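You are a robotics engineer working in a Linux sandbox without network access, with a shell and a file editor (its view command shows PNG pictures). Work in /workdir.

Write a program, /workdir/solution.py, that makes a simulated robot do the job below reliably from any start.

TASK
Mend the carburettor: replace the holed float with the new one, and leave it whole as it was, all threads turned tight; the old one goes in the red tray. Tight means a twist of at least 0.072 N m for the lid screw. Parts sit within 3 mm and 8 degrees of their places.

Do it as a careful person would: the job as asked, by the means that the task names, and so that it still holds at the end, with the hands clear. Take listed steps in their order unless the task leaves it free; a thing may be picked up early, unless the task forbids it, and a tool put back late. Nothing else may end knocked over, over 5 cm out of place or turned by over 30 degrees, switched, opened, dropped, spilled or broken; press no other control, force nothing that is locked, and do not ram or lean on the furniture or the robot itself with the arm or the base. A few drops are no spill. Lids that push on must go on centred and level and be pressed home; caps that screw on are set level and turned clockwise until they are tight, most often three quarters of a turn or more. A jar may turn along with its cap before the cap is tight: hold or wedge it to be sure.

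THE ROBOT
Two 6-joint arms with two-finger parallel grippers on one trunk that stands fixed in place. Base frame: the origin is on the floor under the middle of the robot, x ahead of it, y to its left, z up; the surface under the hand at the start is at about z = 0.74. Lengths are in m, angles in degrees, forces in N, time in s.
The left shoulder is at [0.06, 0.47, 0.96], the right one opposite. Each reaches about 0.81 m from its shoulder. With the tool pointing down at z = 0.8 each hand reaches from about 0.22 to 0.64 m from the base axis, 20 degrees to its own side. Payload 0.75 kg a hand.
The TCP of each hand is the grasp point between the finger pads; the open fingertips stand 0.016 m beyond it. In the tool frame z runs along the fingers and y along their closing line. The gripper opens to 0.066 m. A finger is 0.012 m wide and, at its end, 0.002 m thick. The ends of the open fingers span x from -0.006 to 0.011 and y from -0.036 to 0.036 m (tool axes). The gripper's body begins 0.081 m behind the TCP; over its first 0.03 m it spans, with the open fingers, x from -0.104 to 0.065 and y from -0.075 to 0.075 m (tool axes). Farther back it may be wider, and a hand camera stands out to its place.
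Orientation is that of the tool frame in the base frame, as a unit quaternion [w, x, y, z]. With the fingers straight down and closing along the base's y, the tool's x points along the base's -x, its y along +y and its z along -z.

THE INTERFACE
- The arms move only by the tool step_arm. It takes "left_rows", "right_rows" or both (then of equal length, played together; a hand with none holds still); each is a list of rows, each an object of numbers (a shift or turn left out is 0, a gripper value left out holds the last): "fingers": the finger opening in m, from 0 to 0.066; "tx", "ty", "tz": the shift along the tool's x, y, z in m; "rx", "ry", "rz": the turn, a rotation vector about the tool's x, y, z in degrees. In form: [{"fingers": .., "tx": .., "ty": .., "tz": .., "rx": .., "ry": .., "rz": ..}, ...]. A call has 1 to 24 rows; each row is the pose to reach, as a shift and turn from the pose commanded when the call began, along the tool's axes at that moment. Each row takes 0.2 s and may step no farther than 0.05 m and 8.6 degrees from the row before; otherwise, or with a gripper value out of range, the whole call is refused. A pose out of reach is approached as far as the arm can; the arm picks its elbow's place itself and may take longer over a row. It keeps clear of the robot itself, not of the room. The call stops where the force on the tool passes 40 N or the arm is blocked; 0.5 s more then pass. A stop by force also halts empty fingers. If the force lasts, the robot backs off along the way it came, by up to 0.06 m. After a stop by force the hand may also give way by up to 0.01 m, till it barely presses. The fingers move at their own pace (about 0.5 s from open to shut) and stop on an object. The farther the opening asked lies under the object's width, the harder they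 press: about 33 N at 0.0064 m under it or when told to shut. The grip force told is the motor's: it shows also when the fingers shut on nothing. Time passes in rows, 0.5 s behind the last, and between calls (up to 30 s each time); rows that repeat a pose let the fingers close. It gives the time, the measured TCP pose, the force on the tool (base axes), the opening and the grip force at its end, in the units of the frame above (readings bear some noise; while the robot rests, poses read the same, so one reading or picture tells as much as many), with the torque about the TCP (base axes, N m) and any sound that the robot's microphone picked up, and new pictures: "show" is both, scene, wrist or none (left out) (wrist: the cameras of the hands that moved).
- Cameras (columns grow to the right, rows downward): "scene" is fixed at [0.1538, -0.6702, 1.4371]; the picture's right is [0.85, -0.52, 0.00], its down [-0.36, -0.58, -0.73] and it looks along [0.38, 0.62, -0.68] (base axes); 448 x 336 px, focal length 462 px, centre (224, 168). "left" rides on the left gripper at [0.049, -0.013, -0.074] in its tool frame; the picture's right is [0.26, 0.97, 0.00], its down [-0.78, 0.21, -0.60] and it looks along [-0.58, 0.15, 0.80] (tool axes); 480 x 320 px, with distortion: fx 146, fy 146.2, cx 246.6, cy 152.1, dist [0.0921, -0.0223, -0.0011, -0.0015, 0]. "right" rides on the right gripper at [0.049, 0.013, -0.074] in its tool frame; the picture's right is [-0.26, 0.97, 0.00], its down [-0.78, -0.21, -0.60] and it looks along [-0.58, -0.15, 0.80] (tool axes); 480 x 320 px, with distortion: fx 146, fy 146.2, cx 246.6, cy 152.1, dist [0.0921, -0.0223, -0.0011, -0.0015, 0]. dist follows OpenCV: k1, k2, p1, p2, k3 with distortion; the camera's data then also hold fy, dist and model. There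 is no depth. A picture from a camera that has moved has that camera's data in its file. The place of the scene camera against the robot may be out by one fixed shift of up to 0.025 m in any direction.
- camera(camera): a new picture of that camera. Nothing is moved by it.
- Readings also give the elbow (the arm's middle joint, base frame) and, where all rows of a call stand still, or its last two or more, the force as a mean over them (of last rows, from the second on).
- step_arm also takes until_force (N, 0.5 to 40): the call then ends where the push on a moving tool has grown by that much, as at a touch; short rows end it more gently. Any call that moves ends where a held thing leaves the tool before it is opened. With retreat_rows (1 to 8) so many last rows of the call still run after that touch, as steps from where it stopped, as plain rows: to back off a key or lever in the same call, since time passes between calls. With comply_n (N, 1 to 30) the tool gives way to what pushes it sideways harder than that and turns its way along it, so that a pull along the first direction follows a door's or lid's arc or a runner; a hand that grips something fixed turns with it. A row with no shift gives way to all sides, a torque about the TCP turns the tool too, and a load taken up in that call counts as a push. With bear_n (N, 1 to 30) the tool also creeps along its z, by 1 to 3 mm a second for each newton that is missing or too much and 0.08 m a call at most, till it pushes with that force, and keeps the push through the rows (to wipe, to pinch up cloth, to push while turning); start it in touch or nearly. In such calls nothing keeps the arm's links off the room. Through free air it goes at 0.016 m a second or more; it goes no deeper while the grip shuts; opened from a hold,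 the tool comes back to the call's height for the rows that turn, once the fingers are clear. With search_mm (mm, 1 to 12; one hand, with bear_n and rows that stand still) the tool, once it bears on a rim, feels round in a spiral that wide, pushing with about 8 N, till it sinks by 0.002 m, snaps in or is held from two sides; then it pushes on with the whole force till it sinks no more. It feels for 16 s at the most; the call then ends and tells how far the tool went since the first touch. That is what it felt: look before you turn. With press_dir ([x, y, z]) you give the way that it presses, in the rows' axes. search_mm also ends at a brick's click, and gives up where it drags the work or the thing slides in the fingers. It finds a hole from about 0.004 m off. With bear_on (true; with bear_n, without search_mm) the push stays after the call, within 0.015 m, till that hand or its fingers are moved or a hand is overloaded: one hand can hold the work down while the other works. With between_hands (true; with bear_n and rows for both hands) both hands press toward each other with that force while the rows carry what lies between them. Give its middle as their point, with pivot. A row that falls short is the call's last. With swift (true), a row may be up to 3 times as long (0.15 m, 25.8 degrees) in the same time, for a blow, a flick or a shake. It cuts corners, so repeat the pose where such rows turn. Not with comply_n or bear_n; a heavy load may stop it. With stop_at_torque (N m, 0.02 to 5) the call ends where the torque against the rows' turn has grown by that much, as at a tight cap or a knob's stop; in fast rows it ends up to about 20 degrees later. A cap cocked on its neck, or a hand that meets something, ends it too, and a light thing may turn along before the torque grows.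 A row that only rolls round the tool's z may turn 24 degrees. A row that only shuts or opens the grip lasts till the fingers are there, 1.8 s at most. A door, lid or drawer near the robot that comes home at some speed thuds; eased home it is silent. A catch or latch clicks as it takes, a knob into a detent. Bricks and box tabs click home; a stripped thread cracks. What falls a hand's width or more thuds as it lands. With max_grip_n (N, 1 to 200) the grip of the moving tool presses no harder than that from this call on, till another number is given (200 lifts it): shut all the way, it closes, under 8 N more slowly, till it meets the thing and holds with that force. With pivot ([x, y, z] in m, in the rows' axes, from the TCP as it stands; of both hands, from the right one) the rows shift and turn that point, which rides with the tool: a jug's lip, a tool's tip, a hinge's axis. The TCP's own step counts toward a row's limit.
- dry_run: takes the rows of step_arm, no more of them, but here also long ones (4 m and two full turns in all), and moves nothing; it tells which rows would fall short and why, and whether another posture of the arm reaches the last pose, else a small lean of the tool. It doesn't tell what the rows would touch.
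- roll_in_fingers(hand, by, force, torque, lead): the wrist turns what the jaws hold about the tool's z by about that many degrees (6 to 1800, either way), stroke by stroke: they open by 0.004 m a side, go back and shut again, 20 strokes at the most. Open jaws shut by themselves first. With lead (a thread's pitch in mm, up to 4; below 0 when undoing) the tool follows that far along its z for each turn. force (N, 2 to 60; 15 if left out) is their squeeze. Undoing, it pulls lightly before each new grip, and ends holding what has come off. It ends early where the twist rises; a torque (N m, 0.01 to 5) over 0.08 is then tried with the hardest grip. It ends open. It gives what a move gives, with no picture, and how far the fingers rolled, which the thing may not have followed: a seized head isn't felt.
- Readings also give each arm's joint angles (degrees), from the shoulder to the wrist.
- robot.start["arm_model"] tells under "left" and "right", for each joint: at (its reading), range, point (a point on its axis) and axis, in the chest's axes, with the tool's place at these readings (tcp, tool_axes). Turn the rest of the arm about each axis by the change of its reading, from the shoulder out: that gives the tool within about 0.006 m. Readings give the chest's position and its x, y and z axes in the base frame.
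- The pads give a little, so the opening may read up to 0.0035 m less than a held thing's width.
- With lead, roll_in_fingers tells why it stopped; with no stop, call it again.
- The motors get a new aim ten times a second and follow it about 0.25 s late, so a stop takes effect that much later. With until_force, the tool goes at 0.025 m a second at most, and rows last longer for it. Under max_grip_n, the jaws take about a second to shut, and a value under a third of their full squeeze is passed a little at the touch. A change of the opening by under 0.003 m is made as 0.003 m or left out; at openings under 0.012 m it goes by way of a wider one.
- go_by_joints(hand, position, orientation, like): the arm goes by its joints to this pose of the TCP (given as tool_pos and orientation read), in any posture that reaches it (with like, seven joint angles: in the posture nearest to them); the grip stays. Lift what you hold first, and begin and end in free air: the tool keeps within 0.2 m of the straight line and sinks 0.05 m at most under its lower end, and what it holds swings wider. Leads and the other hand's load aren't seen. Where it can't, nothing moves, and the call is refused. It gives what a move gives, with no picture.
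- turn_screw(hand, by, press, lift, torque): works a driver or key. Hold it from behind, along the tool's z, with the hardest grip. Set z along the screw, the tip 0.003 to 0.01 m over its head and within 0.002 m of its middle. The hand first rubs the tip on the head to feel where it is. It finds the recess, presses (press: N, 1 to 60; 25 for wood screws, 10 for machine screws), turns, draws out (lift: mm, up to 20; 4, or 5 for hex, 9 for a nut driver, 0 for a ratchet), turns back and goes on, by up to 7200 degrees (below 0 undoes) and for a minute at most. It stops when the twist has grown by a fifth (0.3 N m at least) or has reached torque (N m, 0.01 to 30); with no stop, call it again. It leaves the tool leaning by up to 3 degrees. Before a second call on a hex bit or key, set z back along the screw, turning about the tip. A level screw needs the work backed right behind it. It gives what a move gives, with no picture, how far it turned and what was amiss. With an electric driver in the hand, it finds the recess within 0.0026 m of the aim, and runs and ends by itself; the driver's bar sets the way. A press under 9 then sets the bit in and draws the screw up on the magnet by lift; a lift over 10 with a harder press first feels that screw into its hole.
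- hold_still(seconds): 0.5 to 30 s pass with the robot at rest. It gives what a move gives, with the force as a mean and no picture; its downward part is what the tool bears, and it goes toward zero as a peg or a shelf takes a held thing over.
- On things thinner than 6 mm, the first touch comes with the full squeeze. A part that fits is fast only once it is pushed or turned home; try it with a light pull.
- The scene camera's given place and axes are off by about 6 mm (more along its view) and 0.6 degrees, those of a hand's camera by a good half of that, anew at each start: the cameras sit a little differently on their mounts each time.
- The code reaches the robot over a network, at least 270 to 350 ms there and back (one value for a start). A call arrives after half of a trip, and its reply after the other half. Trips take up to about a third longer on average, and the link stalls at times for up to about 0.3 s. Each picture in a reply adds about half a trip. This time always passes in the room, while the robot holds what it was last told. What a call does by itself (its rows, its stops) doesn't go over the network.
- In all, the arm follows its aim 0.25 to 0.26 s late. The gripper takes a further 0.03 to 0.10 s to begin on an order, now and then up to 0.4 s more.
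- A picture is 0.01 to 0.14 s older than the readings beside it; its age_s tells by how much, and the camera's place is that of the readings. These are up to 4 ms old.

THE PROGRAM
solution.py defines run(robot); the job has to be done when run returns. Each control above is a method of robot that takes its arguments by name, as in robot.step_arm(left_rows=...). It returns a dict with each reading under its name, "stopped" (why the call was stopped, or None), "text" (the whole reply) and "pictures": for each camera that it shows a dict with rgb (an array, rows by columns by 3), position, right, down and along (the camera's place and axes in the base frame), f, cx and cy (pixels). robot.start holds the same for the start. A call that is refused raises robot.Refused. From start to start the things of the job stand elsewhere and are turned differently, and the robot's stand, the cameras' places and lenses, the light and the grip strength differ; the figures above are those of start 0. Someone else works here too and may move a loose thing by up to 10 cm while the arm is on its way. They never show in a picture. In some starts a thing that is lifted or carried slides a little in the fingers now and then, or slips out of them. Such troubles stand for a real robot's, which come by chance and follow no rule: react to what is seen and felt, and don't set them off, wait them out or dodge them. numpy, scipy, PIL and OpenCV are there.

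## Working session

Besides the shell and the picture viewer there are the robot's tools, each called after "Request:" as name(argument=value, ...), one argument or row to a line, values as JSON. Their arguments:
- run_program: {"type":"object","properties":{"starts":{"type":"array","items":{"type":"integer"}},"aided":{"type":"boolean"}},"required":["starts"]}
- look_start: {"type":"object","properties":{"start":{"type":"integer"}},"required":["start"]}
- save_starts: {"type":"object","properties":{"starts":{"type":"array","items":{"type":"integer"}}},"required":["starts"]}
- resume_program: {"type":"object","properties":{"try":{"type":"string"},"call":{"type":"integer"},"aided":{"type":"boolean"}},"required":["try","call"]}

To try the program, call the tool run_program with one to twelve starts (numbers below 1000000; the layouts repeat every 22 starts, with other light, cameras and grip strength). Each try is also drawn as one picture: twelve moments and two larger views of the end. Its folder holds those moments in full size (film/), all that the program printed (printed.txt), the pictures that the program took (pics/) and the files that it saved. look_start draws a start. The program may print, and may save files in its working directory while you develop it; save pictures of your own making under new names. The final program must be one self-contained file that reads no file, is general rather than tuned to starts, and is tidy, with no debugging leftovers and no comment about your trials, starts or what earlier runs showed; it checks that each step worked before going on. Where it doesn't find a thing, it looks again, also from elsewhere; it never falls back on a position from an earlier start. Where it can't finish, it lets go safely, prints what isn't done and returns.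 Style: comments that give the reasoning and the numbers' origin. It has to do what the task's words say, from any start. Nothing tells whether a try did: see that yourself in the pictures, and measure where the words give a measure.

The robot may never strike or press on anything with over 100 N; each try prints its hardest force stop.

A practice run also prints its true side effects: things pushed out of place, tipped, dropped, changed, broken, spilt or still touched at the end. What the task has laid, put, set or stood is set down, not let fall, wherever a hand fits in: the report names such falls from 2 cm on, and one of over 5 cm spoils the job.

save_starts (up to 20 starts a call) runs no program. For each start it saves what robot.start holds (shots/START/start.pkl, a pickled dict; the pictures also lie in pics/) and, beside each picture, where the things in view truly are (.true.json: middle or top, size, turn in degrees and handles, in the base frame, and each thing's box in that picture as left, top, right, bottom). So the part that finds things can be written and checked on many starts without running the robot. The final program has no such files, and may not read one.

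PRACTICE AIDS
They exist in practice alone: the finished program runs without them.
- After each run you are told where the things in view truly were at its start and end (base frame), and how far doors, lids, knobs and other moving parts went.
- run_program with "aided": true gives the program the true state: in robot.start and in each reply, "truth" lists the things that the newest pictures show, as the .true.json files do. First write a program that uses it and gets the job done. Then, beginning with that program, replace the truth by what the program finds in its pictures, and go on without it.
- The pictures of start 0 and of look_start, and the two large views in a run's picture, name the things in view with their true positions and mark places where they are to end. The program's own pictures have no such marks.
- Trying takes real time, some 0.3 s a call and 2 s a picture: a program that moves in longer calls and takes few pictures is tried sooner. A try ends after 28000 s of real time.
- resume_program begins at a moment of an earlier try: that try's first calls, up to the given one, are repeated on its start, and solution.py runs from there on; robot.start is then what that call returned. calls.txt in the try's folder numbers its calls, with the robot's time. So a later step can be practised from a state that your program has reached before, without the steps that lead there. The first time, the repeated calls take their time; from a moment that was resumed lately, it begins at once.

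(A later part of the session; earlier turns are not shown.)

```bash
cd /workdir && cat src/a_geometry.py src/d_arm.py
```

```text
import copy
import itertools

import cv2
import numpy as np
from scipy.spatial import ConvexHull
from scipy.spatial.transform import Rotation

MM = 0.001


# ------------------------------------------------------------------ geometry

def pose(rot=np.eye(3), at=(0.0, 0.0, 0.0)):
    T = np.eye(4)
    T[:3, :3], T[:3, 3] = rot, at
    return T


def shift(x=0.0, y=0.0, z=0.0):
    return pose(at=(x, y, z))


def turn(axis, degrees):
    """Rotation about "x", "y", "z" or a given direction, as a pose."""
    axis = np.eye(3)["xyz".index(axis)] if isinstance(axis, str) else unit(axis)
    return pose(Rotation.from_rotvec(axis * np.radians(degrees)).as_matrix())


def small_move(six):
    """Pose from a rotation vector (radians) and a shift."""
    return pose(Rotation.from_rotvec(six[:3]).as_matrix(), six[3:])


def as_six(T):
    return np.r_[Rotation.from_matrix(T[:3, :3]).as_rotvec(), T[:3, 3]]


def inverse(T):
    return pose(T[:3, :3].T, -T[:3, :3].T @ T[:3, 3])


def apply(T, points):
    return np.asarray(points, float) @ T[:3, :3].T + T[:3, 3]


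def unit(v):
    v = np.asarray(v, float)
    return v / np.maximum(np.linalg.norm(v, axis=-1, keepdims=True), 1e-12)


def angle_of(T):
    return float(np.degrees(np.linalg.norm(as_six(T)[:3])))


def tilt_of(T):
    """Angle between the z axis of a pose and that of its frame, in degrees."""
    return float(np.degrees(np.arccos(np.clip(T[2, 2], -1, 1))))


def yaw_of(T):
    return float(np.degrees(np.arctan2(T[1, 0] - T[0, 1], T[0, 0] + T[1, 1])))


def wrap(degrees, period=360.0):
    return (degrees + period / 2) % period - period / 2


# ----------------------------------------------------------------------- arms

DOWN = pose(np.diag([-1.0, 1.0, -1.0]))  # fingers down, closing along y, camera on the robot's side
OPEN = 0.066
BENCH_HEIGHT = 0.74
CRUISE = 0.165  # height of the TCP at which a held float clears the carburettor (0.1 m) by 15 mm
UPRIGHT_REACH = 0.58  # from the shoulder, with the fingers straight down


class Failure(Exception):
    """A step of the job that could not be done."""


class Mishap(Failure):
    """Something that a fresh look and another attempt may put right."""


def hand_pose(point, yaw, lean=0.0, pad=(0.0, 0.0, 0.0)):
    """The tool with its `pad` at a point, and its fingers leaning toward `yaw` about their closing line."""
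    return shift(*point) @ turn("z", yaw) @ turn("y", -lean) @ DOWN @ shift(*-np.asarray(pad))


class Arm:
    """One arm: its kinematics, what its readings are off by, and its joints' friction.

    All poses given to it and by it are true poses of the tool in the work frame.
    """

    JOINTS = [0, 1, 3, 4, 5, 6]  # the third of the seven listed joints is fixed
    # A joint stays put until its aim leads it by this many degrees (seen in 1 mm steps to and fro).
    DEAD_BAND = np.array([0.33, 0.68, 0.52, 0.10, 0.12, 0.05])
    SAG = 4.5  # degrees that the shoulder hangs lower for each metre of reach (fitted to some 300 moves)
    # What the readings are off by: six joint offsets (degrees), a shift, and a
    # small turn and shift of the tool that holds only nearby.
    NEARBY = np.array([np.radians(0.2)] * 3 + [0.5 * MM] * 3)
    DOUBT = np.r_[1.0, 1.0, 1.0, 2.5, 2.5, 2.5, 25 * MM, 25 * MM, 12 * MM, NEARBY]

    def __init__(self, robot, hand):
        self.robot, self.hand = robot, hand
        model = robot.start["arm_model"][hand]
        chest = pose(np.array(robot.start["chest axes"], float).T, robot.start["chest position"])
        self.axes = unit(np.array(model["axis"])[self.JOINTS] @ chest[:3, :3].T)
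        self.pivots = apply(chest, np.array(model["point"])[self.JOINTS])
        self.zero = np.array(model["at"])[self.JOINTS]
        self.limits = np.array(model["range"])[self.JOINTS]
        u, _, vt = np.linalg.svd(np.array(model["tool_axes"]).T)
        self.rest = chest @ pose(u @ vt, model["tcp"])
        self.origin = np.array([0.0, 0.0, BENCH_HEIGHT])  # of the work frame, in the base frame
        self.error = np.zeros(15)
        self.doubt = np.diag(self.DOUBT ** 2)
        self.lead = np.zeros(6)  # of each joint's aim over the joint
        self.side = 1 if hand == "left" else -1
        self.held = None
        self.read = None
        self.take(robot.start)
        self.mount = inverse(self.read) @ Picture(robot.start["pictures"][hand]).read

    # -- kinematics

    def forward(self, joints):
        """Tool pose in the base frame, and its turn and shift (tool axes) per degree of each joint."""
        turns = Rotation.from_rotvec(self.axes * np.radians(joints - self.zero)[:, None]).as_matrix()
        T, axes, pivots = np.eye(4), [], []
        for rot, axis, pivot in zip(turns, self.axes, self.pivots):
            axes.append(T[:3, :3] @ axis)
            pivots.append(apply(T, pivot))
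            T = T @ pose(rot, pivot - rot @ pivot)
        T = T @ self.rest
        slopes = np.c_[axes @ T[:3, :3], np.cross(axes, T[:3, 3] - pivots) @ T[:3, :3]]
        return T, np.radians(slopes.T)

    def solve(self, T, joints):
        """Joints for a tool pose in the base frame, from a guess; None if there are none."""
        weight = np.array([0.2] * 3 + [1.0] * 3)
        for _ in range(40):
            here, slopes = self.forward(joints)
            miss, slopes = as_six(inverse(here) @ T) * weight, slopes * weight[:, None]
            if np.linalg.norm(miss) < 2e-5:
                return joints
            step = np.linalg.solve(slopes.T @ slopes + 1e-9 * np.eye(6), slopes.T @ miss)
            joints = joints + step * min(1.0, 20 / np.abs(step).max())
            joints[2] = max(joints[2], self.limits[2, 0])  # the elbow stays bent upward
        return None

    def offset(self, points):
        """Level way from the shoulder to points in the work frame."""
        return np.asarray(points)[..., :2] + (self.origin - self.error[6:9] - self.pivots[0])[:2]

    def distance(self, points):
        return np.linalg.norm(self.offset(points), axis=-1)

    def bearing(self, point):
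        x, y = self.offset(point)
        return float(np.degrees(np.arctan2(y, x)))

    def posture(self, target):
        """Joints for a target, or None unless they are well within their ranges."""
        goal = shift(*(self.origin - self.error[6:9])) @ target
        waist = self.bearing(target[:3, 3])
        roll = wrap(waist - yaw_of(target @ DOWN))
        sense = np.sign(self.axes[0, 2])  # the left arm counts these two joints the other way round
        joints = self.solve(goal, np.array([sense * waist, 40, 60, 0, 80, sense * roll]))
        if joints is None:
            return None
        joints = joints - self.error[:6]
        # A nearly straight elbow can hardly be steered, and the robot stops it at about 12 degrees.
        low, high = self.limits[:, 0] + (3, 3, 16, 3, 3, 4), self.limits[:, 1] - (3, 3, 3, 3, 3, 4)
        return joints if np.all((joints > low) & (joints < high)) else None

    def within_reach(self, target, pad=(0.0, 0.0, 0.0)):
        """The target, leant outward about the tool's point `pad` just as far as the arm needs."""
        point = apply(target, pad)
        about = shift(*point) @ turn("z", self.bearing(point))
        for lean in np.r_[0:10, 10:46:3]:
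            leant = about @ turn("y", -lean) @ inverse(about) @ target
            if self.posture(leant) is not None:
                return leant
        raise Mishap(f"the {self.hand} hand cannot reach that far")

    def view_of(self, point, height, swing=0.0):
        """The steepest pose, with the TCP at a height, from which the camera sees a point on the bench."""
        for lean in range(0, 49, 3):
            rot = (turn("z", self.bearing(point)) @ turn("y", -lean) @ turn("z", swing) @ DOWN)[:3, :3]
            # The picture is clear from 12 degrees behind the tool's axis to the fingertips, 30 degrees ahead of it.
            ray, camera = rot @ (-np.tan(np.radians(10)), 0, 1), rot @ self.mount[:3, 3]
            view = pose(rot, np.r_[point[:2], 0] + ray * (height + camera[2]) / ray[2] - camera)
            joints = self.posture(view)
            if joints is not None and joints[2] > 35:
                return view
        return self.within_reach(view)

    # -- readings

    def take(self, reply):
        before = self.read
        w, x, y, z = reply[self.hand + "_orientation"]
        self.read = pose(Rotation.from_quat([x, y, z, w]).as_matrix(), reply[self.hand + "_tool_pos"])
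        self.joints = np.array(reply[self.hand + "_joint angles"], float)[self.JOINTS]
        self.opening = reply[self.hand + "_gripper_width"]
        self.grip = reply[self.hand + "_grasp_force"]
        self.force = np.array(reply[self.hand + "_ft_force"])
        if before is not None:
            # The part of the error that holds only nearby fades over some 6 cm or 60 degrees.
            way = inverse(before) @ self.read
            kept = np.exp(-np.linalg.norm(way[:3, 3]) / 0.06 - angle_of(way) / 60 - 0.05)
            fade = np.r_[np.ones(9), np.full(6, kept)]
            self.error = self.error * fade
            self.doubt = self.doubt * np.outer(fade, fade) + np.diag((1 - fade ** 2) * self.DOUBT ** 2)

    def tool(self, error=None):
        """Where the tool truly is."""
        error = self.error if error is None else error
        bend = self.forward(self.joints + error[:6])[0] @ inverse(self.forward(self.joints)[0])
        return shift(*(error[6:9] - self.origin)) @ bend @ self.read @ small_move(error[9:])

    def camera(self):
        return self.tool() @ self.mount

    def fingers(self):
        """The fingers as solids in the camera's frame."""
        return [(solid, inverse(self.mount) @ shift(y=side * self.opening / 2))
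                for side, solids in FINGERS.items() for solid in solids]

    def look(self):
        data = self.robot.camera(camera=self.hand)["pictures"][self.hand]
        return Picture(data)

    def locate(self, picture, solids, others=(), reaches=(4, 3, 2)):
        """Learn the tool's true pose from a picture of solids that stand in the work frame."""
        tool = self.tool()
        slopes = np.array([as_six(inverse(tool) @ self.tool(self.error + 1e-6 * e)) / 1e-6
                           for e in np.eye(15)]).T
        fit = fit_model(picture, solids, lambda v: inverse(tool @ small_move(v) @ self.mount),
                        slopes @ self.doubt @ slopes.T, self.fingers() + list(others), reaches)
        fit.used = fit.matched >= 25 and fit.share >= 0.6
        if fit.used:
            self.doubt = np.linalg.inv(np.linalg.inv(self.doubt) + slopes.T @ fit.information @ slopes)
            self.error = self.error + self.doubt @ slopes.T @ (fit.pull + fit.information @ fit.values)
        return fit

    # -- moves

    def play(self, rows, **options):
        reply = self.robot.step_arm(**{self.hand + "_rows": rows}, **options)
        self.take(reply)
        if self.held and self.opening < self.held.width / 2:
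            thing, self.held = self.held, None
            raise Mishap(f"the {thing.name} slipped out of the fingers")
        return reply

    def set_fingers(self, opening):
        self.play([{"fingers": float(opening)}] * 2)

    def aim(self, joints, lead):
        """The pose that has to be commanded to hold these joints with this lead."""
        reach = np.linalg.norm((self.forward(joints)[0][:3, 3] - self.pivots[0])[:2])
        return self.forward(joints + lead - self.SAG * reach * np.eye(6)[1])[0]

    def drive(self, path, leads, fingers=None, touching=False, **options):
        """Play joint changes `path`, with each joint's aim led by `leads`."""
        joints, before = self.joints, self.read
        back, rows = inverse(self.aim(joints, self.lead)), []
        for change, lead in zip(path, leads):
            six = as_six(back @ self.aim(joints + change, lead))
            row = dict(zip(("rx", "ry", "rz", "tx", "ty", "tz"), map(float, np.r_[np.degrees(six[:3]), six[3:]])))
            if fingers is not None:
                row["fingers"] = float(fingers)
            rows.append(row)
        reply = self.play(rows, **options)
        if reply["stopped"]:
            self.lead = np.array(leads[-1], float)
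        else:
            gone = self.joints - joints + self.rounding(self.forward(joints)[0] @ inverse(before) @ self.read)
            # A joint that has moved freely trails its aim by its dead band; what seems more is sag.
            # Any other may be held by a contact, and would leap when let go if its lead were lost track of.
            limit = self.DEAD_BAND + 2.0 * (touching | (np.abs(gone) < 0.08))
            self.lead = np.clip(path[-1] + leads[-1] - gone, -limit, limit)
        return reply

    def rounding(self, T):
        """What a pose says the joints' readings, which come in tenths of a degree, have lost."""
        here, slopes = self.forward(self.joints)
        weight = 1 / np.array([np.radians(0.05)] * 3 + [0.05 * MM] * 3)
        slopes, miss = slopes * weight[:, None], as_six(inverse(here) @ T) * weight
        return np.clip(np.linalg.solve(slopes.T @ slopes + np.eye(6) / 0.04 ** 2, slopes.T @ miss), -0.1, 0.1)

    def move(self, target, fingers=None, pace=0.025, **options):
        """Go straight to a pose, `pace` metres a row at most, with the joints' friction taken up."""
        here = self.tool()
        way = as_six(inverse(here) @ target)
        length = max(np.linalg.norm(way[3:]) / pace, np.degrees(np.linalg.norm(way[:3])) / 6.5)
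        if length > 18:
            reply = self.move(here @ small_move(way / 2), fingers, pace, **options)
            return reply if reply["stopped"] else self.move(target, fingers, pace, **options)
        # The last rows are short, or the arm would slide on past its aim.
        steps = np.r_[np.ones(int(np.ceil(length))), 0.5, 0.2]
        first = self.joints + self.error[:6]
        start, joints = self.forward(first)[0], [first]
        for share in np.cumsum(steps) / steps.sum():
            joints.append(self.solve(start @ small_move(way * share), joints[-1]))
            if joints[-1] is None:
                raise Mishap(f"the {self.hand} hand cannot reach that far")
        path = np.array(joints) - first
        pushes = np.diff(path, axis=0) / (steps / steps.sum())[:, None]
        leads = self.DEAD_BAND * np.clip(pushes / 0.05, -1, 1)
        return self.drive(path, np.vstack([leads[:1], leads]), fingers, **options)

    def relax(self):
        """Stop pressing on what the tool has come down on."""
        self.drive([np.zeros(6)] * 2, [self.lead / 2, np.zeros(6)], touching=True)

    def travel(self, target, fingers=None):
        """Go to a pose over the top of everything on the bench."""
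        stops = [self.within_reach(shift(z=CRUISE - T[2, 3]) @ T)
                 for T in (self.tool(), target) if T[2, 3] < CRUISE - 0.01]
        for stop in stops + [target]:
            if self.move(stop, fingers)["stopped"]:
                raise Mishap(f"the {self.hand} arm met something on its way")

    def miss(self, target):
        """Turn and shift from the tool to a target, in the tool's axes."""
        return as_six(inverse(self.tool()) @ target)

    def settle(self, target, aside=0.9 * MM, along=0.35 * MM, degrees=1.0, tries=10):
        """Creep up on a nearby pose, to within `aside` across the fingers and `along` them.

        The wrist has little friction, so it does the finest part. Even so a joint
        slips by up to 0.3 degrees at a time, and several tries may be needed.
        """
        weight = 1 / np.array([np.radians(degrees)] * 3 + [aside, aside, along])
        for _ in range(tries):
            miss = self.miss(target) * weight
            if max(np.linalg.norm(miss[:3]), np.linalg.norm(miss[3:5]), abs(miss[5])) < 1:
                return True
            if np.abs(miss / weight)[:3].max() > 0.06 or np.abs(miss / weight)[3:].max() > 0.008:
                self.move(target, pace=0.006)
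                continue
            slopes = self.forward(self.joints)[1] * weight[:, None]
            options = []
            for heavy in np.ndindex(2, 2, 2):
                used = slopes * np.r_[heavy, 1, 1, 1]
                change = np.linalg.solve(used.T @ used + 0.01 * np.eye(6), used.T @ miss)
                options.append((np.sum((miss - used @ change) ** 2) + 0.2 * sum(heavy), change))
            change = 0.8 * min(options, key=lambda option: option[0])[1]
            # A joint that would not budge is pushed a little harder.
            harder = np.clip(self.lead * np.sign(change) - self.DEAD_BAND, 0, 0.8)
            lead = (self.DEAD_BAND + harder) * np.clip(change / 0.04, -1, 1)
            self.drive([change * 0.3, change], [lead] * 2)
        return False

    def swivel(self, rest, point, degrees, fingers, pace=20.0):
        """Set the fingers, then turn about the upright through the tool's `point`, and end with the tips pressed down.

        `rest` is the pose at which they touch. The wrist alone steers, leaning by
        a degree or so, since the other joints cannot be moved by so little.
        """
        first, here = self.joints + self.error[:6], self.tool()
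        base = here @ inverse(self.forward(first)[0])
        home = self.solve(inverse(base) @ rest, first)
        if home is None:
            raise Mishap(f"the {self.hand} hand cannot reach that far")

        def state(change):
            T = base @ self.forward(first + change)[0]
            return np.r_[apply(T, point)[:2] / MM, yaw_of(T @ inverse(here))]

        start, end = state(np.zeros(6)), np.r_[apply(rest, point)[:2] / MM, degrees]
        path = [np.zeros(6)]
        for goal in np.linspace(start, end, max(int(np.ceil(abs(degrees) / pace)), 2) + 1)[1:]:
            change = path[-1].copy()
            for _ in range(3):
                now = state(change)
                slopes = np.array([(state(change + 0.01 * e) - now) / 0.01 for e in np.eye(6)[3:]]).T
                change[3:] += np.linalg.solve(slopes, goal - now)
            path.append(change)
        # Shoulder and elbow press with some 3 N. Open tips would drag the hand about, so they are eased meanwhile.
        down = self.forward(first)[1][5] * (0, 1, 1, 0, 0, 0)
        homing, friction = (home - first) * (1, 1, 1, 0, 0, 0), self.DEAD_BAND * np.sign(down)
        pressed = homing + friction + 0.6 * down / abs(down[1])
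        turning = homing - 0.3 * friction if fingers else pressed
        wrist = [self.DEAD_BAND * np.clip(step / 0.05, -1, 1) for step in np.diff(path, axis=0)]
        # The first row does not move, so it lasts until the fingers are there.
        leads = [self.lead] + [turning + lead for lead in wrist] + [pressed + wrist[-1]] * (2 if fingers else 1)
        path += path[-1:] * (len(leads) - len(path))
        return self.drive(path, leads, fingers, touching=True, swift=pace > 8)
```

```bash
cd /workdir && cat src/b_vision.py src/c_models.py
```

```text
# ------------------------------------------------------------------ pictures

# Typical colours as (log red/green, log blue/green). Only differences between
# them are used, so brightness and a camera's colour cast drop out.
CHROMA = {
    "bench": (-0.17, -0.12), "blue": (-0.25, 0.30), "grey": (0.0, 0.03),
    "brass": (0.20, -0.85), "red": (1.00, -0.10), "wood": (0.17, -0.22),
}


def chroma(rgb):
    logs = np.log(rgb + 10.0)  # the offset keeps the grain of dark pixels small
    return np.stack([logs[..., 0] - logs[..., 1], logs[..., 2] - logs[..., 1]], -1)


class Picture:
    """One picture with its lens, and the camera's place by the readings."""

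    def __init__(self, data):
        self.rgb = np.asarray(data["rgb"], np.float32)
        self.focal = np.array([data["f"], data.get("fy", data["f"])], float)
        self.centre = np.array([data["cx"], data["cy"]], float)
        self.dist = np.array(data.get("dist", np.zeros(5)), float)
        self.size = np.array(self.rgb.shape[1::-1])
        u, _, vt = np.linalg.svd(np.stack([data["right"], data["down"], data["along"]], 1))
        self.read = pose(u @ vt, data["position"])

    def project(self, points):
        """Pixels of points given in the camera's frame."""
        depth = np.maximum(points[..., 2], 1e-4)
        x, y = points[..., 0] / depth, points[..., 1] / depth
        k1, k2, p1, p2, k3 = self.dist
        r2 = np.minimum(x * x + y * y, 4.0)  # the lens formula folds back beyond
        gain = 1 + r2 * (k1 + r2 * (k2 + r2 * k3))
        bent = [x * gain + 2 * p1 * x * y + p2 * (r2 + 2 * x * x),
                y * gain + 2 * p2 * x * y + p1 * (r2 + 2 * y * y)]
        return np.stack(bent, -1) * self.focal + self.centre

    def rays(self, pixels):
        """Directions (with z = 1) of pixels in the camera's frame."""
        pixels = np.asarray(pixels, float)
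        rays = np.concatenate([(pixels - self.centre) / self.focal, np.ones(pixels.shape[:-1] + (1,))], -1)
        for _ in range(8):
            rays[..., :2] += 0.9 * (pixels - self.project(rays)) / self.focal
        return rays

    def shows(self, pixels, margin=3):
        return np.all((pixels > margin) & (pixels < self.size - 1 - margin), -1)

    def sample(self, pixels, image=None):
        """Values at a two-dimensional array of pixels."""
        pixels = pixels.astype(np.float32)
        image = self.rgb if image is None else image
        return cv2.remap(image, pixels[..., 0], pixels[..., 1], cv2.INTER_LINEAR,
                         borderMode=cv2.BORDER_REPLICATE)

    def profiles(self, pixels, normals, offsets):
        """Colours across an edge, averaged over three pixels along it."""
        line = pixels[:, None] + normals[:, None] * offsets[None, :, None]
        along = (normals[:, ::-1] * (1, -1))[:, None]
        return sum(self.sample(line + k * along) for k in (-1, 0, 1)) / 3


class Solid:
    """A convex piece of a thing, in the thing's frame.

    Its colour is a key of CHROMA, or None where it only hides what is behind.
    """

    def __init__(self, points, colour=None, outline=True):
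        self.points = np.asarray(points, float) * MM
        self.colour = colour
        self.outline = outline and colour is not None
        self.planes = np.unique(ConvexHull(self.points).equations.round(7), axis=0)

    def depth(self, origin, rays):
        """How far along each ray the solid begins; infinite where it is missed."""
        slope = rays @ self.planes[:, :3].T
        room = -(self.planes[:, :3] @ origin + self.planes[:, 3])
        reach = room / np.where(np.abs(slope) < 1e-12, 1e-12, slope)
        enter = np.where(slope < 0, reach, 0.0).max(1)
        leave = np.where(slope >= 0, reach, np.inf).min(1)
        return np.where(enter < leave, enter, np.inf)


def ring(radius, z, x=0.0, y=0.0, sides=32, phase=0.0):
    a = np.radians(phase) + np.arange(sides) * 2 * np.pi / sides
    return np.c_[x + radius * np.cos(a), y + radius * np.sin(a), np.full(sides, float(z))]


def drum(radius, low, high, x=0.0, y=0.0, sides=32, phase=0.0):
    return np.vstack([ring(radius, z, x, y, sides, phase) for z in (low, high)])


def box(xs, ys, zs):
    return np.array([(x, y, z) for x in xs for y in ys for z in zs], float)


def first_hits(rays, solids):
    """Index of the solid that each ray meets first, or -1. Solids: (solid, pose in camera)."""
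    depths = [solid.depth(inverse(T)[:3, 3], rays @ T[:3, :3]) for solid, T in solids]
    return np.where(np.isfinite(np.min(depths, 0)), np.argmin(depths, 0), -1), np.min(depths, 0)


def silhouette(picture, solid, T, spacing):
    """Samples on the outline of a solid at pose T: corner pairs, shares between them, normals."""
    points = apply(T, solid.points)
    if points[:, 2].min() < 0.005:
        return np.zeros((0, 2), int), np.zeros(0), np.zeros((0, 2))
    flat = points[:, :2] / points[:, 2:]
    hull = ConvexHull(flat).vertices
    pairs = np.c_[hull, np.roll(hull, -1)]
    lengths = np.linalg.norm(flat[pairs[:, 1]] - flat[pairs[:, 0]], axis=1) * picture.focal[0]
    ends = np.cumsum(lengths)
    at = np.linspace(0, ends[-1], int(np.clip(ends[-1] / spacing, 12, 400)), endpoint=False) + 1e-6
    side = np.searchsorted(ends, at)
    pairs, share = pairs[side], 1 - (ends[side] - at) / lengths[side]
    a, b = points[pairs[:, 0]], points[pairs[:, 1]]
    spot = a + (b - a) * share[:, None]
    along = unit(picture.project(spot + 1e-5 * unit(b - a)) - picture.project(spot))
    return pairs, share, along[:, ::-1] * (1, -1)


def on_solid(solid, pairs, share):
    a, b = solid.points[pairs[:, 0]], solid.points[pairs[:, 1]]
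    return a + (b - a) * share[:, None]


def peak_offsets(curves, index, step):
    """Where between the samples the peak at each index lies, by a parabola."""
    rows = np.arange(len(index))
    a, b, c = curves[rows, index - 1], curves[rows, index], curves[rows, index + 1]
    return step * np.clip(0.5 * (a - c) / np.minimum(a - 2 * b + c, -1e-9), -1, 1)


def find_edges(picture, pixels, normals, contrast, reach):
    """Offsets along the normals to where the colour changes by about `contrast`.

    Chroma picks the right edge, since shadows and highlights hardly show in it.
    Blur biases chroma toward the darker side, so the exact place is then taken
    from the plain colours, which blur mixes evenly.
    """
    offsets = np.arange(-reach - 4, reach + 4.01, 0.5)
    colours = picture.profiles(pixels, normals, offsets)
    size = np.linalg.norm(contrast, axis=1)
    inner = (chroma(colours) * (contrast / size[:, None] ** 2)[:, None]).sum(2)
    inner = cv2.blur(inner, (3, 1))
    drop = np.zeros_like(inner)
    drop[:, 3:-3] = inner[:, :-6] - inner[:, 6:]
    liking = np.where(np.abs(offsets) <= reach, 1 - 0.4 * (offsets / reach) ** 2, 0)
    index = np.argmax(np.maximum(drop, 0) * liking + 1e-9 * liking, 1)
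    rows = np.arange(len(index))
    found = drop[rows, index] > 0.22
    step = unit(colours[rows, index - 4] - colours[rows, index + 4])
    mixed = (colours * step[:, None]).sum(2)
    fall = np.zeros_like(mixed)
    fall[:, 2:-2] = mixed[:, :-4] - mixed[:, 4:]
    near = np.abs(offsets[None] - offsets[index][:, None]) <= 1.01
    index = np.argmax(np.where(near, fall, -np.inf), 1)
    return offsets[index] + peak_offsets(fall, index, 0.5), found


def outline_points(picture, solids, count, reach, spacing=3.0):
    """Match the outlines of the first `count` solids with edges in the picture.

    Only stretches count that are in sight and stand against another colour.
    Returns, for each such sample, its solid, corner pair and share, the pixel
    of the matching edge, the normal there, and whether an edge was found.
    """
    parts = []
    for k, (solid, T) in enumerate(solids[:count]):
        if solid.outline:
            pairs, share, normals = silhouette(picture, solid, T, spacing)
            parts.append((np.full(len(share), k), pairs, share, normals, apply(T, on_solid(solid, pairs, share))))
    owner, pairs, share, normals, points = (np.concatenate(column) for column in zip(*parts))
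    pixels = picture.project(points)
    colours = np.array([CHROMA.get(solid.colour, (np.nan, np.nan)) for solid, _ in solids] + [CHROMA["bench"]])
    good = picture.shows(pixels, 5)
    if good.any():
        inside, _ = first_hits(picture.rays(pixels - 0.7 * normals), solids)
        deeper, _ = first_hits(picture.rays(pixels - 2.0 * normals), solids)
        outside, behind = first_hits(picture.rays(pixels + 0.7 * normals), solids)
        farther, _ = first_hits(picture.rays(pixels + 2.5 * normals), solids)
        contrast = colours[owner] - colours[outside]
        good &= (inside == owner) & (behind > points[:, 2] - 0.002) & (np.linalg.norm(contrast, axis=1) > 0.1)
        good &= np.all(colours[deeper] == colours[owner], 1) & np.all(colours[farther] == colours[outside], 1)
    owner, pairs, share, normals, pixels = (a[good] for a in (owner, pairs, share, normals, pixels))
    if not good.any():
        return owner, pairs, share, pixels, normals, np.zeros(0, bool)
    offsets, found = find_edges(picture, pixels, normals, contrast[good], reach)
    return owner, pairs, share, pixels + normals * offsets[:, None], normals, found


class Fit:
    """Outcome of laying a model on a picture."""

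    def __init__(self, values, information, pull, matched, seen):
        self.values = values            # the fitted unknowns
        self.information = information  # what the edges alone tell of them ...
        self.pull = pull                # ... as normal equations about `values`
        self.matched = matched          # outline samples with an edge within a pixel
        self.seen = seen                # outline samples in sight
        self.share = matched / max(seen, 1)


def robust_steps(misses, values, prior, scale, steps=4):
    """Gauss-Newton steps on pixel misses, with Cauchy weights against wrong matches."""
    for _ in range(steps):
        miss = misses(values)
        slopes = np.array([(misses(values + 1e-6 * e) - miss) / 1e-6 for e in np.eye(len(values))]).T
        # Neighbouring samples err alike, so about four of them count as one.
        weighted = slopes.T / (4 * (scale ** 2 + miss ** 2))
        information, pull = weighted @ slopes, -weighted @ miss
        step = np.linalg.solve(information + prior, pull - prior @ values)
        values = values + step
    return values, information, pull - information @ step


def fit_model(picture, solids, place, spread, others=(), reaches=(4, 3, 2), spacing=3.0):
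    """Fit the unknowns of place(unknowns), the pose of `solids` in the camera's frame.

    The unknowns are expected about zero with covariance (or deviations) `spread`.
    `others` are solids with known poses that hide the model or stand behind it.
    """
    spread = np.asarray(spread, float)
    prior = np.linalg.inv(spread if spread.ndim == 2 else np.diag(spread ** 2))
    values = np.zeros(len(prior))
    for reach in reaches:
        scene = [(solid, place(values)) for solid in solids] + list(others)
        owner, pairs, share, edges, normals, found = outline_points(picture, scene, len(solids), reach, spacing)
        if found.sum() < 5:
            return Fit(values, np.zeros_like(prior), np.zeros_like(values), 0, len(found))
        points = np.zeros((len(owner), 3))
        for k in set(owner):
            points[owner == k] = on_solid(solids[k], pairs[owner == k], share[owner == k])

        def misses(v):
            return ((picture.project(apply(place(v), points)) - edges) * normals).sum(1)[found]

        values, information, pull = robust_steps(misses, values, prior, max(0.4, reach / 5))
    return Fit(values, information, pull, int((np.abs(misses(values)) < 1).sum()), len(found))


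def colour_names(picture, camera):
    """For each pixel, the key of CHROMA that it comes nearest to.

    The colour cast is taken from the bench, which fills most of the view under the camera.
    """
    shades = chroma(cv2.GaussianBlur(picture.rgb, (0, 0), 0.7))
    steps = np.arange(-0.25, 0.25, 0.01)
    ground = np.stack(np.meshgrid(steps, steps, [0.0]), -1).reshape(-1, 3) + np.r_[camera[:2, 3], 0]
    pixels = picture.project(apply(inverse(camera), ground))
    samples = picture.sample(pixels[None], shades)[0][picture.shows(pixels)]
    samples = samples[samples.sum(1) < -0.08]  # greenish ones only
    bench = np.array(CHROMA["bench"])
    for radius in (0.2, 0.12, 0.07, 0.07):
        near = np.linalg.norm(samples - bench, axis=1) < radius
        if near.any():
            bench = np.median(samples[near], 0)
    palette = np.array(list(CHROMA.values())) - CHROMA["bench"] + bench
    return np.array(list(CHROMA))[np.argmin(np.linalg.norm(shades[:, :, None] - palette, axis=3), 2)]


def patches(picture, camera, mask, height, gap=1):
    """Lay each patch of a mask on a level plane: gives its pose (x along it), length and width.

    Patches less than `gap` pixels apart count as one.
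    """
    mask = cv2.morphologyEx(mask.astype(np.uint8), cv2.MORPH_OPEN, np.ones((3, 3), np.uint8))
    count, index = cv2.connectedComponents(cv2.dilate(mask, np.ones((gap, gap), np.uint8)))
    for k in range(1, count):
        rays = picture.rays(np.argwhere((index == k) & (mask > 0))[:, ::-1]) @ camera[:3, :3].T
        if len(rays) >= 15 and unit(rays)[:, 2].max() < -0.15:
            points = camera[:3, 3] + rays * (height - camera[2, 3]) / rays[:, 2:]
            (x, y), (length, width), yaw = cv2.minAreaRect(points[:, :2].astype(np.float32))
            if width > length:
                length, width, yaw = width, length, yaw + 90
            yield shift(x, y) @ turn("z", yaw), length, width


def colour_share(picture, names, solids, count):
    """How much of what should be in sight of the first `count` solids has their colour."""
    points = np.vstack([apply(T, s.points.mean(0) + share * (s.points - s.points.mean(0)))
                        for s, T in solids[:count] for share in (0.4, 0.8)])
    pixels = picture.project(points)
    pixels = pixels[picture.shows(pixels) & (points[:, 2] > 0)]
    if len(pixels) == 0:
        return 0.0
    owner, _ = first_hits(picture.rays(pixels), solids)
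    own = (owner >= 0) & (owner < count)
    columns, rows = pixels[own].round().astype(int).T
    return np.sum(names[rows, columns] == [solids[k][0].colour for k in owner[own]]) / max(own.sum(), 1)


# -------------------------------------------------------------------- models
# Sizes in mm, measured by fitting these shapes to close pictures from many sides.
# The work frame has its origin on the bench under the middle of the float
# chamber, x toward the brass cap, y along the lid's two screws and z up.

RIM = 64.0         # top of the chamber's flange, where the lid lies
LID_TOP = 5.0      # above the rim: the face under the screw heads
BOSS_TOP = 25.0    # above the rim: the boss that the lid is lifted by
SCREW_Y = 31.0     # the screws stand this far to either side
SPIGOT = 4.0       # how far the lid reaches into the chamber


def diamond(radius, ear, low, high):
    return np.vstack([drum(radius, low, high)] + [drum(ear, low, high, 0, y, 16) for y in (-SCREW_Y, SCREW_Y)])


def pipe(*stations):
    """Part of the air passage, along y, from (radius, y) stations."""
    return np.vstack([ring(r, y, 52, 46, 16)[:, [0, 2, 1]] for r, y in stations])


BODY = [
    Solid(box((-36, 81), (-51.9, 61.2), (0, 4.7)), "blue"),
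    *[Solid(drum(5.9, 4.7, 8.8, x, y, 12), "grey") for x in (-25.5, 15.6) for y in (-41.5, 51)],
    Solid(box((32.8, 71.8), (42.5, 51.4), (4.7, 64)), "blue"),
    Solid(drum(15, 4.7, 26), "blue", outline=False),
    Solid(drum(23.2, 25.4, 53), "grey"),
    Solid(diamond(23.5, 6.7, 53, RIM), "grey"),
    Solid(drum(14.8, 80.1, 86.8, 52.1, -0.3), "brass"),
    Solid(drum(2.8, 86, 99, 52, 0, 8), "brass", outline=False),
    Solid(drum(12.5, 45, 81, 52, 0, 16), "grey", outline=False),
    Solid(pipe((15.5, 42), (15.5, -25))),
    Solid(pipe((15.5, -22), (21, -44))),
    Solid(box((15, 45), (-9, 9), (30, 52))),
]

# The lid's frame lies in its under face.
LID = [
    Solid(diamond(23.5, 7, 0, LID_TOP), "grey"),
    Solid(drum(11.5, LID_TOP, BOSS_TOP), "grey"),
    Solid(drum(3.5, BOSS_TOP, 36, sides=16), "brass", outline=False),
]
SEAT = shift(z=RIM * MM)


# A screw's frame lies in the under face of its head.
SHANK = 10.0
SHANK_RADIUS = 2.0
HEAD_RADIUS = 4.1
SCREW = [Solid(np.vstack([drum(HEAD_RADIUS, 0, 2.8, sides=24), ring(3, 4.9, sides=24)]), "brass"),
         Solid(drum(SHANK_RADIUS, -SHANK, 0, sides=16), "brass")]

# The frames of these lie in their under faces.
FLOAT = [Solid(np.vstack([ring(15.5, 0), drum(17, 1.5, 24.5), ring(15.5, 26)]), "brass"),
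         Solid(drum(5.2, 26, 47), "brass")]
DULL_FLOAT = [Solid(s.points / MM) for s in FLOAT]
CHAMBER_FLOOR = 30.0
TRAY = [Solid(np.vstack([box((-55, 55), (-41, 41), (0, 22)), box((-51, 51), (-45, 45), (0, 22))]), "red")]
TRAY_FLOOR = 4.0
BLOCK_TOP = 12.0
BLOCK = [Solid(np.vstack([box((-35, 35), (-13.5, 13.5), (0, BLOCK_TOP)),
                          box((-32.5, 32.5), (-16, 16), (0, BLOCK_TOP))]), "wood")]
BLOCK_HOLE = 18.0  # its two holes lie this far from its middle
BLOCK_LIFT = 2.2   # a screw's head stands this far over it


def match_screw(picture, camera, poses, length):
    """The one of many nearby poses at which a screw best covers the brass in a picture; None if none does.

    A screw is some 12 pixels wide and full of highlights, so its patch says more than its edges do.
    The head shows as a disc, and the `length` of shank that is in sight as a bar with round ends.
    """
    seen = inverse(camera) @ np.array(poses)
    heads, tips = (picture.project(seen[:, :3, 3] + seen[:, :3, 2] * z) for z in (1.7 * MM, -length))
    steps = np.arange(-18, 18.01, 0.6)
    window = heads.mean(0) + np.stack(np.meshgrid(steps, steps), -1)
    # Dark brass shows best in its hue; highlights are pale in hue, but still far more green than blue.
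    hue = -picture.sample(window, chroma(cv2.GaussianBlur(picture.rgb, (0, 0), 0.6)))[..., 1]
    yellow = hue + picture.sample(window) @ (0, 1, -1) / 60
    ground, peak = np.percentile(yellow, (75, 99))  # a screw fills about a tenth of the window
    brass = 5 * (yellow - ground) / max(peak - ground, 0.6) - 2
    scale = picture.focal[0] * MM / seen[:, 2, 3].mean()
    offsets, bars = window.reshape(-1, 2) - heads[:, None], (tips - heads)[:, None]
    shares = np.clip((offsets * bars).sum(2) / np.maximum((bars ** 2).sum(2), 1e-6), 0, 1)
    inside = np.maximum(HEAD_RADIUS * scale - np.linalg.norm(offsets, axis=2),
                        SHANK_RADIUS * scale - np.linalg.norm(offsets - shares[..., None] * bars, axis=2))
    scores = np.clip(inside + 0.5, 0, 1) @ np.clip(brass, -1, 1).ravel()
    return poses[np.argmax(scores)] if scores.max() > 0 else None


def match_hole(picture, camera, poses):
    """The one of many nearby poses at which a screw hole best fits a dark spot in a picture; None if none does."""
    circles = MM * np.vstack([ring(1, 0, sides=8), ring(4, 0, sides=8)])
    light = picture.sample(picture.project(np.array([apply(inverse(camera) @ T, circles) for T in poses]))).mean(2)
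    ratios = light[:, :8].mean(1) / (np.percentile(light[:, 8:], 30, axis=1) + 1)
    return poses[np.argmin(ratios)] if ratios.min() < 0.7 else None


def moved(solids, T):
    return [Solid(apply(T, s.points) / MM, s.colour, s.outline) for s in solids]


# A finger in the tool's frame, with its pad in the plane y = 0.
TIP = 16 * MM  # the fingertips stand this far beyond the TCP
FINGER_EDGES = MM * np.array([
    [(9.1, 3.2, 13.1), (14.1, 13.0, -11.0)],    # along its back
    [(6.5, 0.2, 16.0), (0.9, 0.1, 15.8)],       # across its tip
    [(-1.9, 0.2, 13.8), (-16.0, 4.1, -26.0)],   # along its pad, far from the camera
])
FINGER_HULLS = [
    np.vstack([box((-2, 9.5), (-1, 3), (17,)), box((-16, 17), (2, 18), (-20,))]),
    np.vstack([box((-16, 17), (2, 18), (-20,)), box((-24, 26), (5, 45), (-42,)), box((25,), (4, 45), (-25,))]),
    box((-30, 26), (4, 45), (-42, -80)),
]
FINGERS = {side: [Solid(hull * (1, side, 1)) for hull in FINGER_HULLS] for side in (-1, 1)}


def finger_outline(picture, mount, opening):
    """Points along the fingers' straight edges (tool frame), with their outward normals in the picture."""
    points, normals = [], []
    to_camera = inverse(mount)
    for side in (-1, 1):
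        for (a, b), count, outward in zip(FINGER_EDGES, (14, 4, 20), (-side, side, side)):
            line = (np.linspace(a, b, count) + (0, opening / 2, 0)) * (1, side, 1)
            along = unit(np.gradient(picture.project(apply(to_camera, line)), axis=0))
            points.append(line)
            normals.append(along[:, ::-1] * (-1, 1) * outward)
    return np.vstack(points), np.vstack(normals)


def fit_mount(nominal, shots):
    """Find the camera's true place on the hand from (picture, opening) shots of the fingers, the widest first.

    Returns the mount and the share of the fingers' outline that was matched.
    """
    def mount_of(values):
        return shift(*values[3:]) @ nominal @ small_move(np.r_[values[:3], 0, 0, 0])

    def difference(a, b):
        """The fingers are grey and may be as bright as the bench, so hue counts more than brightness."""
        step = a - b
        return np.linalg.norm(step - 0.7 * step.mean(-1, keepdims=True), axis=-1)

    # A mount is off by up to about 10 mm, too far to match edges at once: try a grid first.
    steps = np.arange(-12, 12.1, 1.5) * MM
    grid = np.stack(np.meshgrid(steps, steps, steps), -1).reshape(-1, 3)
    score = -(grid ** 2).sum(1) / (12 * MM) ** 2
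    for picture, opening in shots:
        points, normals = finger_outline(picture, nominal, opening)
        pixels = picture.project(apply(inverse(nominal), points[None] - grid[:, None]))
        inner, outer = (picture.sample(pixels + k * normals) for k in (-2, 2))
        # Beside a finger lies the same background as in the widest shot; beside one of its facets it doesn't.
        changed = difference(outer, shots[0][0].sample(pixels + 2 * normals))
        score += (np.minimum(difference(inner, outer), 15) - np.minimum(changed, 15)).sum(1) / 15
    values = np.r_[0, 0, 0, grid[np.argmax(score)]]

    prior = np.diag(1 / np.array([np.radians(0.3)] * 3 + [4 * MM] * 3) ** 2)
    for reach in (3, 2, 1.5, 1.5):
        matches = []
        for picture, opening in shots:
            points, normals = finger_outline(picture, mount_of(values), opening)
            pixels = picture.project(apply(inverse(mount_of(values)), points))
            offsets = np.arange(-reach - 1.5, reach + 1.51, 0.5)
            colours = picture.profiles(pixels, normals, offsets)
            rise = difference(colours[:, 4:], colours[:, :-4])
            index = np.argmax(rise[:, 1:-1], 1) + 1
            edges = pixels + normals * (offsets[index + 2] + peak_offsets(rise, index, 0.5))[:, None]
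            found = picture.shows(pixels) & (rise.max(1) > 6)
            matches.append((picture, points[found], edges[found], normals[found]))

        def misses(v):
            to_camera = inverse(mount_of(v))
            return np.concatenate([((picture.project(apply(to_camera, points)) - edges) * normals).sum(1)
                                   for picture, points, edges, normals in matches])

        values, _, _ = robust_steps(misses, values, prior, max(reach / 6, 0.3))
    return mount_of(values), (np.abs(misses(values)) < 0.7).sum() / (len(shots) * len(points))
```

```bash
cd /workdir && cat exp/harness.py tools/mk.py; cat py; ls tools exp runs | head -150
```

```text
# ======================= development harness (not part of the final program)
import pickle, io, base64, zlib, functools, traceback
np.set_printoptions(precision=1, suppress=True, linewidth=220)
class H: truth=[]; n=0; time=0; origin=None; pics=0; job=None; depth=0
class Counted:
    def __init__(s,robot): s.__dict__['r']=robot
    def __getattr__(s,k):
        v=getattr(s.r,k)
        if k in('start','Refused'): return v
        def f(**a):
            H.n+=1; r=v(**a); H.time=r.get('time',H.time); H.reply=r
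            if r.get('truth') and k=='camera': H.truth=r['truth']
            if k!='camera' and (r.get('sound') or (r.get('stopped') and 'until_force' not in a)): say('!!',r.get('sound'),r.get('stopped'))
            return r
        return f
def say(*a): print(f'{H.n:4d} {H.time:6.0f} '+' '*H.depth,*a)
def mm(T): return (T[:3,3]*1000).round(1)
def show(T): return f"{mm(T)} yaw {yaw_of(T@DOWN):.0f} lean {tilt_of(T@DOWN):.1f}"
TN={'lid':'float chamber lid','holed float':'holed float','new float':'new float','screw block':'screw block','red tray':'red tray','left screw':'lid screw','right screw':'lid screw'}
MID={'lid':17,'holed float':26,'new float':26,'screw block':6,'red tray':11,'left screw':-2.7,'right screw':-2.7}
def vs(thing,T):
    if T is None: return 'None'
    c=apply(T,(0,0,MID[thing.name]*MM))*1000
    s=f'{thing.name} est {c} y{yaw_of(T):.0f} t{tilt_of(T):.0f}'
    ts=[t for t in H.truth if t['name']==TN[thing.name] and 'centre' in t]
    if ts and H.origin is not None:
        t=min(ts,key=lambda t:np.linalg.norm((np.array(t['centre'])-H.origin)*1000-c))
        s+=f" ERR {c-(np.array(t['centre'])-H.origin)*1000} true y{t['yaw']:.0f} t{t['tilt']}"
    return s
def after(cls,name,f):
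    g=getattr(cls,name)
    @functools.wraps(g)
    def w(*a,**k):
        r=g(*a,**k); f(r,*a,**k); return r
    setattr(cls,name,w)
def traced(cls,name):
    g=getattr(cls,name)
    @functools.wraps(g)
    def w(s,*a,**k):
        say('>',name,*[getattr(x,'name',getattr(x,'hand',x if isinstance(x,(int,float)) else '')) for x in a]); H.depth+=1
        try: return g(s,*a,**k)
        finally: H.depth-=1
    setattr(cls,name,w)
_look=Arm.look
def look(arm):
    p=_look(arm); p.before=arm.tool(); p.n=H.n
    cv2.imwrite(f'p{H.n:04d}.png',p.rgb[:,:,::-1].astype(np.uint8))
    if H.origin is None:
        for t in H.truth:
            if t['name']=='float chamber lid' and 'centre' in t: H.origin=np.r_[t['centre'][:2],.74]
    return p
Arm.look=look
def dumps(obj):
    class P(pickle.Pickler):
        def persistent_id(s,o):
            if isinstance(o,Counted): return 'robot'
            if isinstance(o,type) and globals().get(o.__name__) is o: return o.__name__
    b=io.BytesIO(); P(b).dump(obj); return zlib.compress(b.getvalue())
def loads(b,robot=None):
    class U(pickle.Unpickler):
        def persistent_load(s,i): return robot if i=='robot' else globals()[i]
    return U(io.BytesIO(zlib.decompress(b))).load()
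def on_locate(f,b,arm,p,reaches): p.fit=f
after(Bench,'locate',on_locate)
def on_look(p,b,arm):
    say('look',arm.hand[0],show(arm.tool()),f'{p.fit.matched}/{p.fit.seen}',p.located,'corr',(arm.tool()-p.before)[:3,3]*1000,round(angle_of(inverse(p.before)@arm.tool()),1))
    open(f'p{H.n:04d}.st','wb').write(dumps((b,arm,{k:v for k,v in p.__dict__.items() if k not in('rgb','names','fit')},H.truth,H.origin)))
after(Bench,'look',on_look)
after(Bench,'find_carburettor',lambda r,b,arm:say('carb',r,arm.hand,(arm.origin-arm.error[6:9])*1000,arm.error[:6]))
after(Bench,'spot',lambda r,b,arm,p,t:say('spot',r,vs(t,t.pose) if r else t.name))
after(Bench,'fit_hold',lambda r,b,arm,p:say('hold',r,apply(arm.held.hold,(0,0,arm.held.grip_height))*1000,vs(arm.held,arm.tool()@arm.held.hold)))
after(Bench,'fit_screw_hold',lambda r,b,arm,p:say('hold',apply(arm.held.hold,(0,0,.0017))*1000,vs(arm.held,arm.tool()@arm.held.hold)))
after(Bench,'spot_screw',lambda r,b,arm,p,s:say('screw',r,apply(inverse(arm.tool())@s.pose,(0,0,.0017))*1000,vs(s,s.pose)))
after(Bench,'spot_lid_hole',lambda r,b,arm,p,s:say('mouth',mm(r),vs(b.lid,b.lid.pose)[-40:],round(yaw_of(b.lid.pose),1)))
def on_lift(r,b,arm,p,h):
    s=b.screws[int(h[1,3]>0)]; say('lift',None if r is None else round(r*1000,1),'expected',round(s.lift*1000,1),vs(s,h@shift(z=r or 0)))
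after(Bench,'head_lift',on_lift)
after(Bench,'check_lid',lambda r,b,arm:say('lid check',r,vs(b.lid,b.lid.pose)))
after(Job,'straddle',lambda r,j,arm,s,h:say('straddle',r,(apply(arm.tool(),s.pad)-h[:3,3])*1000))
def on_sw(r,j,arm,s,deg,f,pace=20.):
    off=(apply(arm.tool(),s.pad)-j.bench.lid_hole(s)[:3,3])*1000; t=tilt_of(arm.tool()@DOWN)
    H.sw.append(np.r_[f>0,np.linalg.norm(off[:2]),off[2],t,r])
    if VERB or not r and f: say('sw',r,round(deg),off,round(t,1),arm.opening)
H.sw=[]
after(Job,'swivel',on_sw)
def sw_stats():
    a=np.array(H.sw); H.sw=[]
    for o in (1,0):
        b=a[a[:,0]==o] if len(a) else []
        if len(b): say('   sw','open' if o else 'shut',len(b),'ok',int(b[:,4].sum()),'xy',np.percentile(b[:,1],[50,90]),'z',np.percentile(b[:,2],[0,50,90,100]),'tilt',np.percentile(b[:,3],[50,100]))
VERB=0
def on_wind(r,j,arm,s,sense,n,pace=20):
    if H.origin is not None and (pace<20 or n==8):
        arm.robot.camera(camera=arm.hand); say('  wound',round(arm.grip,1),vs(s,j.bench.lid_hole(s)))
after(Job,'wind',on_wind)
after(Bench,'free_spot',lambda r,b,t,a:say('free',None if r is None else mm(r)))
after(Job,'lower',lambda r,j,arm,T:say('lowered',round(r*1000,1),'miss',arm.miss(T)[3:]*1000,'fz',arm.force[2]))
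after(Job,'grip',lambda r,j,arm,t,T:say('grip',arm.opening,arm.grip,show(arm.tool()),apply(t.hold,(0,0,t.grip_height))*1000))
after(Job,'draw_out',lambda r,j,arm,s:say('draw',r,arm.opening,show(arm.tool())))
_fm=fit_mount
def fit_mount(n,s):
    r=_fm(n,s); say('mount',(r[0]-n)[:3,3]*1000,round(r[1],2)); return r
for n in 'use park calibrate pick set_down set_aside put_in_tray fit_in move_aside plant fetch wind release free_hand'.split():
    if n!='use': traced(Job,n)
traced(Bench,'search')
_settle=Arm.settle
def settle(arm,T,*a,**k):
    n=H.n; r=_settle(arm,T,*a,**k)
    if not r: say('unsettled',H.n-n,arm.miss(T)[3:]*1000,np.degrees(arm.miss(T)[:3]))
    return r
Arm.settle=settle
_move=Arm.move
def move(arm,T,fingers=None,pace=.025,**k):
    before=arm.tool(); r=_move(arm,T,fingers,pace,**k)
    if arm.held is not None and isinstance(arm.held,Screw) and pace==.002 and arm.held.hold is not None:
        tip=lambda T:apply(T@arm.held.hold,(0,0,-.01))*1000
        say('peck from',tip(before)-tip(T),'to',tip(arm.tool())-tip(T))
    return r
Arm.move=move
CP=None; STOP=99
_run=run
def run(robot):
    robot=Counted(robot)
    if CP: job,k0,H.n,H.origin=loads(base64.b64decode(CP),robot)
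    else: job,k0=Job(robot),0
    H.job=job
    try:
        for k,step in enumerate(job.steps()):
            if k<k0: continue
            if k>=STOP: return
            open(f'cp{k:02d}_{H.n}.st','wb').write(dumps((job,k,H.n,H.origin)))
            say('=====',k,step[0]); job.persist(*step[1:]); sw_stats()
        say('DONE')
    except (Failure,robot.Refused) as e:
        say('FAILED',repr(e)); print(traceback.format_exc()[-900:])
    job.free_hand(); job.park(job.arm)
_drive=Arm.drive
def drive(arm,path,leads,fingers=None,touching=False,**k):
    j,l,b,T=arm.joints,arm.lead.copy(),arm.read,arm.tool()
    r=_drive(arm,path,leads,fingers,touching,**k)
    g=arm.joints
    with open('drives.pkl','ab') as f: pickle.dump(dict(n=H.n,hand=arm.hand,j=j,lead=l,path=np.array(path),leads=np.array(leads),gone=(arm.joints if g is None else g)-j,touch=touching,stop=r['stopped'],held=arm.held and arm.held.name,T0=T,T1=arm.tool(),f=r[arm.hand+'_ft_force'],k=k),f)
    return r
Arm.drive=drive
import sys,glob,base64
s=''.join(open(f).read() for f in sorted(glob.glob('/workdir/src/*.py')))
a=sys.argv[1:]
if a!=['final']:
    s+=open('/workdir/exp/harness.py').read()
    for x in a:
        if x.endswith('.st'): s+=f"CP={base64.b64encode(open(x,'rb').read())!r}\n"
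        elif '=' in x: s+=x+'\n'
        else: s+=open(f'/workdir/exp/{x}.py').read()
open('/workdir/solution.py','w').write(s); compile(s,'s','exec')
#!/bin/bash
cd /workdir; PYTHONPATH=/workdir/tools:$PYTHONPATH exec python "$@"
exp:
bear.py
cyc.py
dbg.py
e1.py
e10.py
e11.py
e12.py
e13.py
e14.py
e15.py
e16.py
e17.py
e18.py
e19.py
e2.py
e20.py
e21.py
e22.py
e22base.py
e23.py
e24.py
e25.py
e26.py
e27.py
e28.py
e29.py
e3.py
e30.py
e31.py
e32.py
e33.py
e4.py
e5.py
e6.py
e7.py
e8.py
e9.py
harness.py
harness_052.py
harness_053.py
ik.py
lib.py
lidx.py
peek.py
ring.py
sb.py
sd.py
vdrive.py

runs:
002_start1
003_start0
004_start1
004_start12
004_start2
004_start6
005_start0
006_start0
007_start0
008_start0
009_start0
010_start0
011_start0
012_start0
013_start0
014_start0
015_start0
016_start0
017_start0
018_start0
019_start0
020_start0
021_start0
022_start0
023_start0
024_start0
025_start0
026_start0
027_start0
028_start0
029_start0
030_start0
030_start1
030_start12
030_start2
030_start22
030_start23
030_start24
030_start28
030_start34
030_start44
030_start45
030_start6
031_start0
032_start0
033_start0
034_start0
035_start0
036_start0
037_start0
038_start44
039_start0
040_start0
041_start0
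042_start0
043_start0
044_start0
045_start0
046_start0
047_start0
048_start1
048_start18
048_start2
048_start44
049_start0
049_start1
049_start18
049_start44
050_start1
050_start18
051_start1
051_start44
052_start1
052_start19
052_start2
052_start7
053_start15
053_start2
053_start4
053_start9
054_start1
054_start19
054_start2
054_start9

tools:
ba0.py
carbfit.pkl
carbfit.py
carbfit.txt
col.py
core.py
crops.py
dr.py
ed.py
fing0.py
fing1.pkl
fing1.py
geo.py
```

```bash
cd /workdir && cat exp/cyc.py && python tools/mk.py && python -c "import solution" && cat tools/stp.py tools/dr.py tools/ed.py
```

```text
_steps=Job.steps
def steps(j):
    s=_steps(j); right,left=j.bench.screws
    extra=[]
    for k in range(CYC):
        for sc in (left,right): extra+=[('cycle back',j.put_back,sc),('cycle out',j.quick_out,sc)]
    return s[:3]+extra+s[3:]
def quick_out(j,sc):
    arm=j.use(sc.arm)
    if not arm.held:
        for _ in range(4):
            if j.draw_out(arm,sc): break
    j.take_out(sc)
Job.steps=steps; Job.quick_out=quick_out
from dr import *
import glob,os,time,re
np.set_printoptions(precision=1,suppress=True,linewidth=200)
def st(f):
    b,arm,attrs,truth,origin=loads(open(f,'rb').read())
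    p=Picture.__new__(Picture); p.__dict__.update(attrs); p.rgb=cv2.imread(f[:-2]+'png')[:,:,::-1].astype(np.float32)
    return b,arm,p,truth,origin
from st import *
def drives(d):
    out=[];f=open(glob.glob(f'/workdir/runs/{d}/drives.pkl')[0],'rb')
    while True:
        try: out.append(pickle.load(f))
        except EOFError: return out
def sub(f,a,b):
    f='/workdir/'+f; s=open(f).read(); assert s.count(a)==1,(f,a,s.count(a)); open(f,'w').write(s.replace(a,b))
def between(f,a,b,new):
    f='/workdir/'+f; s=open(f).read(); assert s.count(a)==1,(f,a,s.count(a)); i=s.index(a); j=s.index(b,i) if b else len(s); open(f,'w').write(s[:i]+new+s[j:])
```

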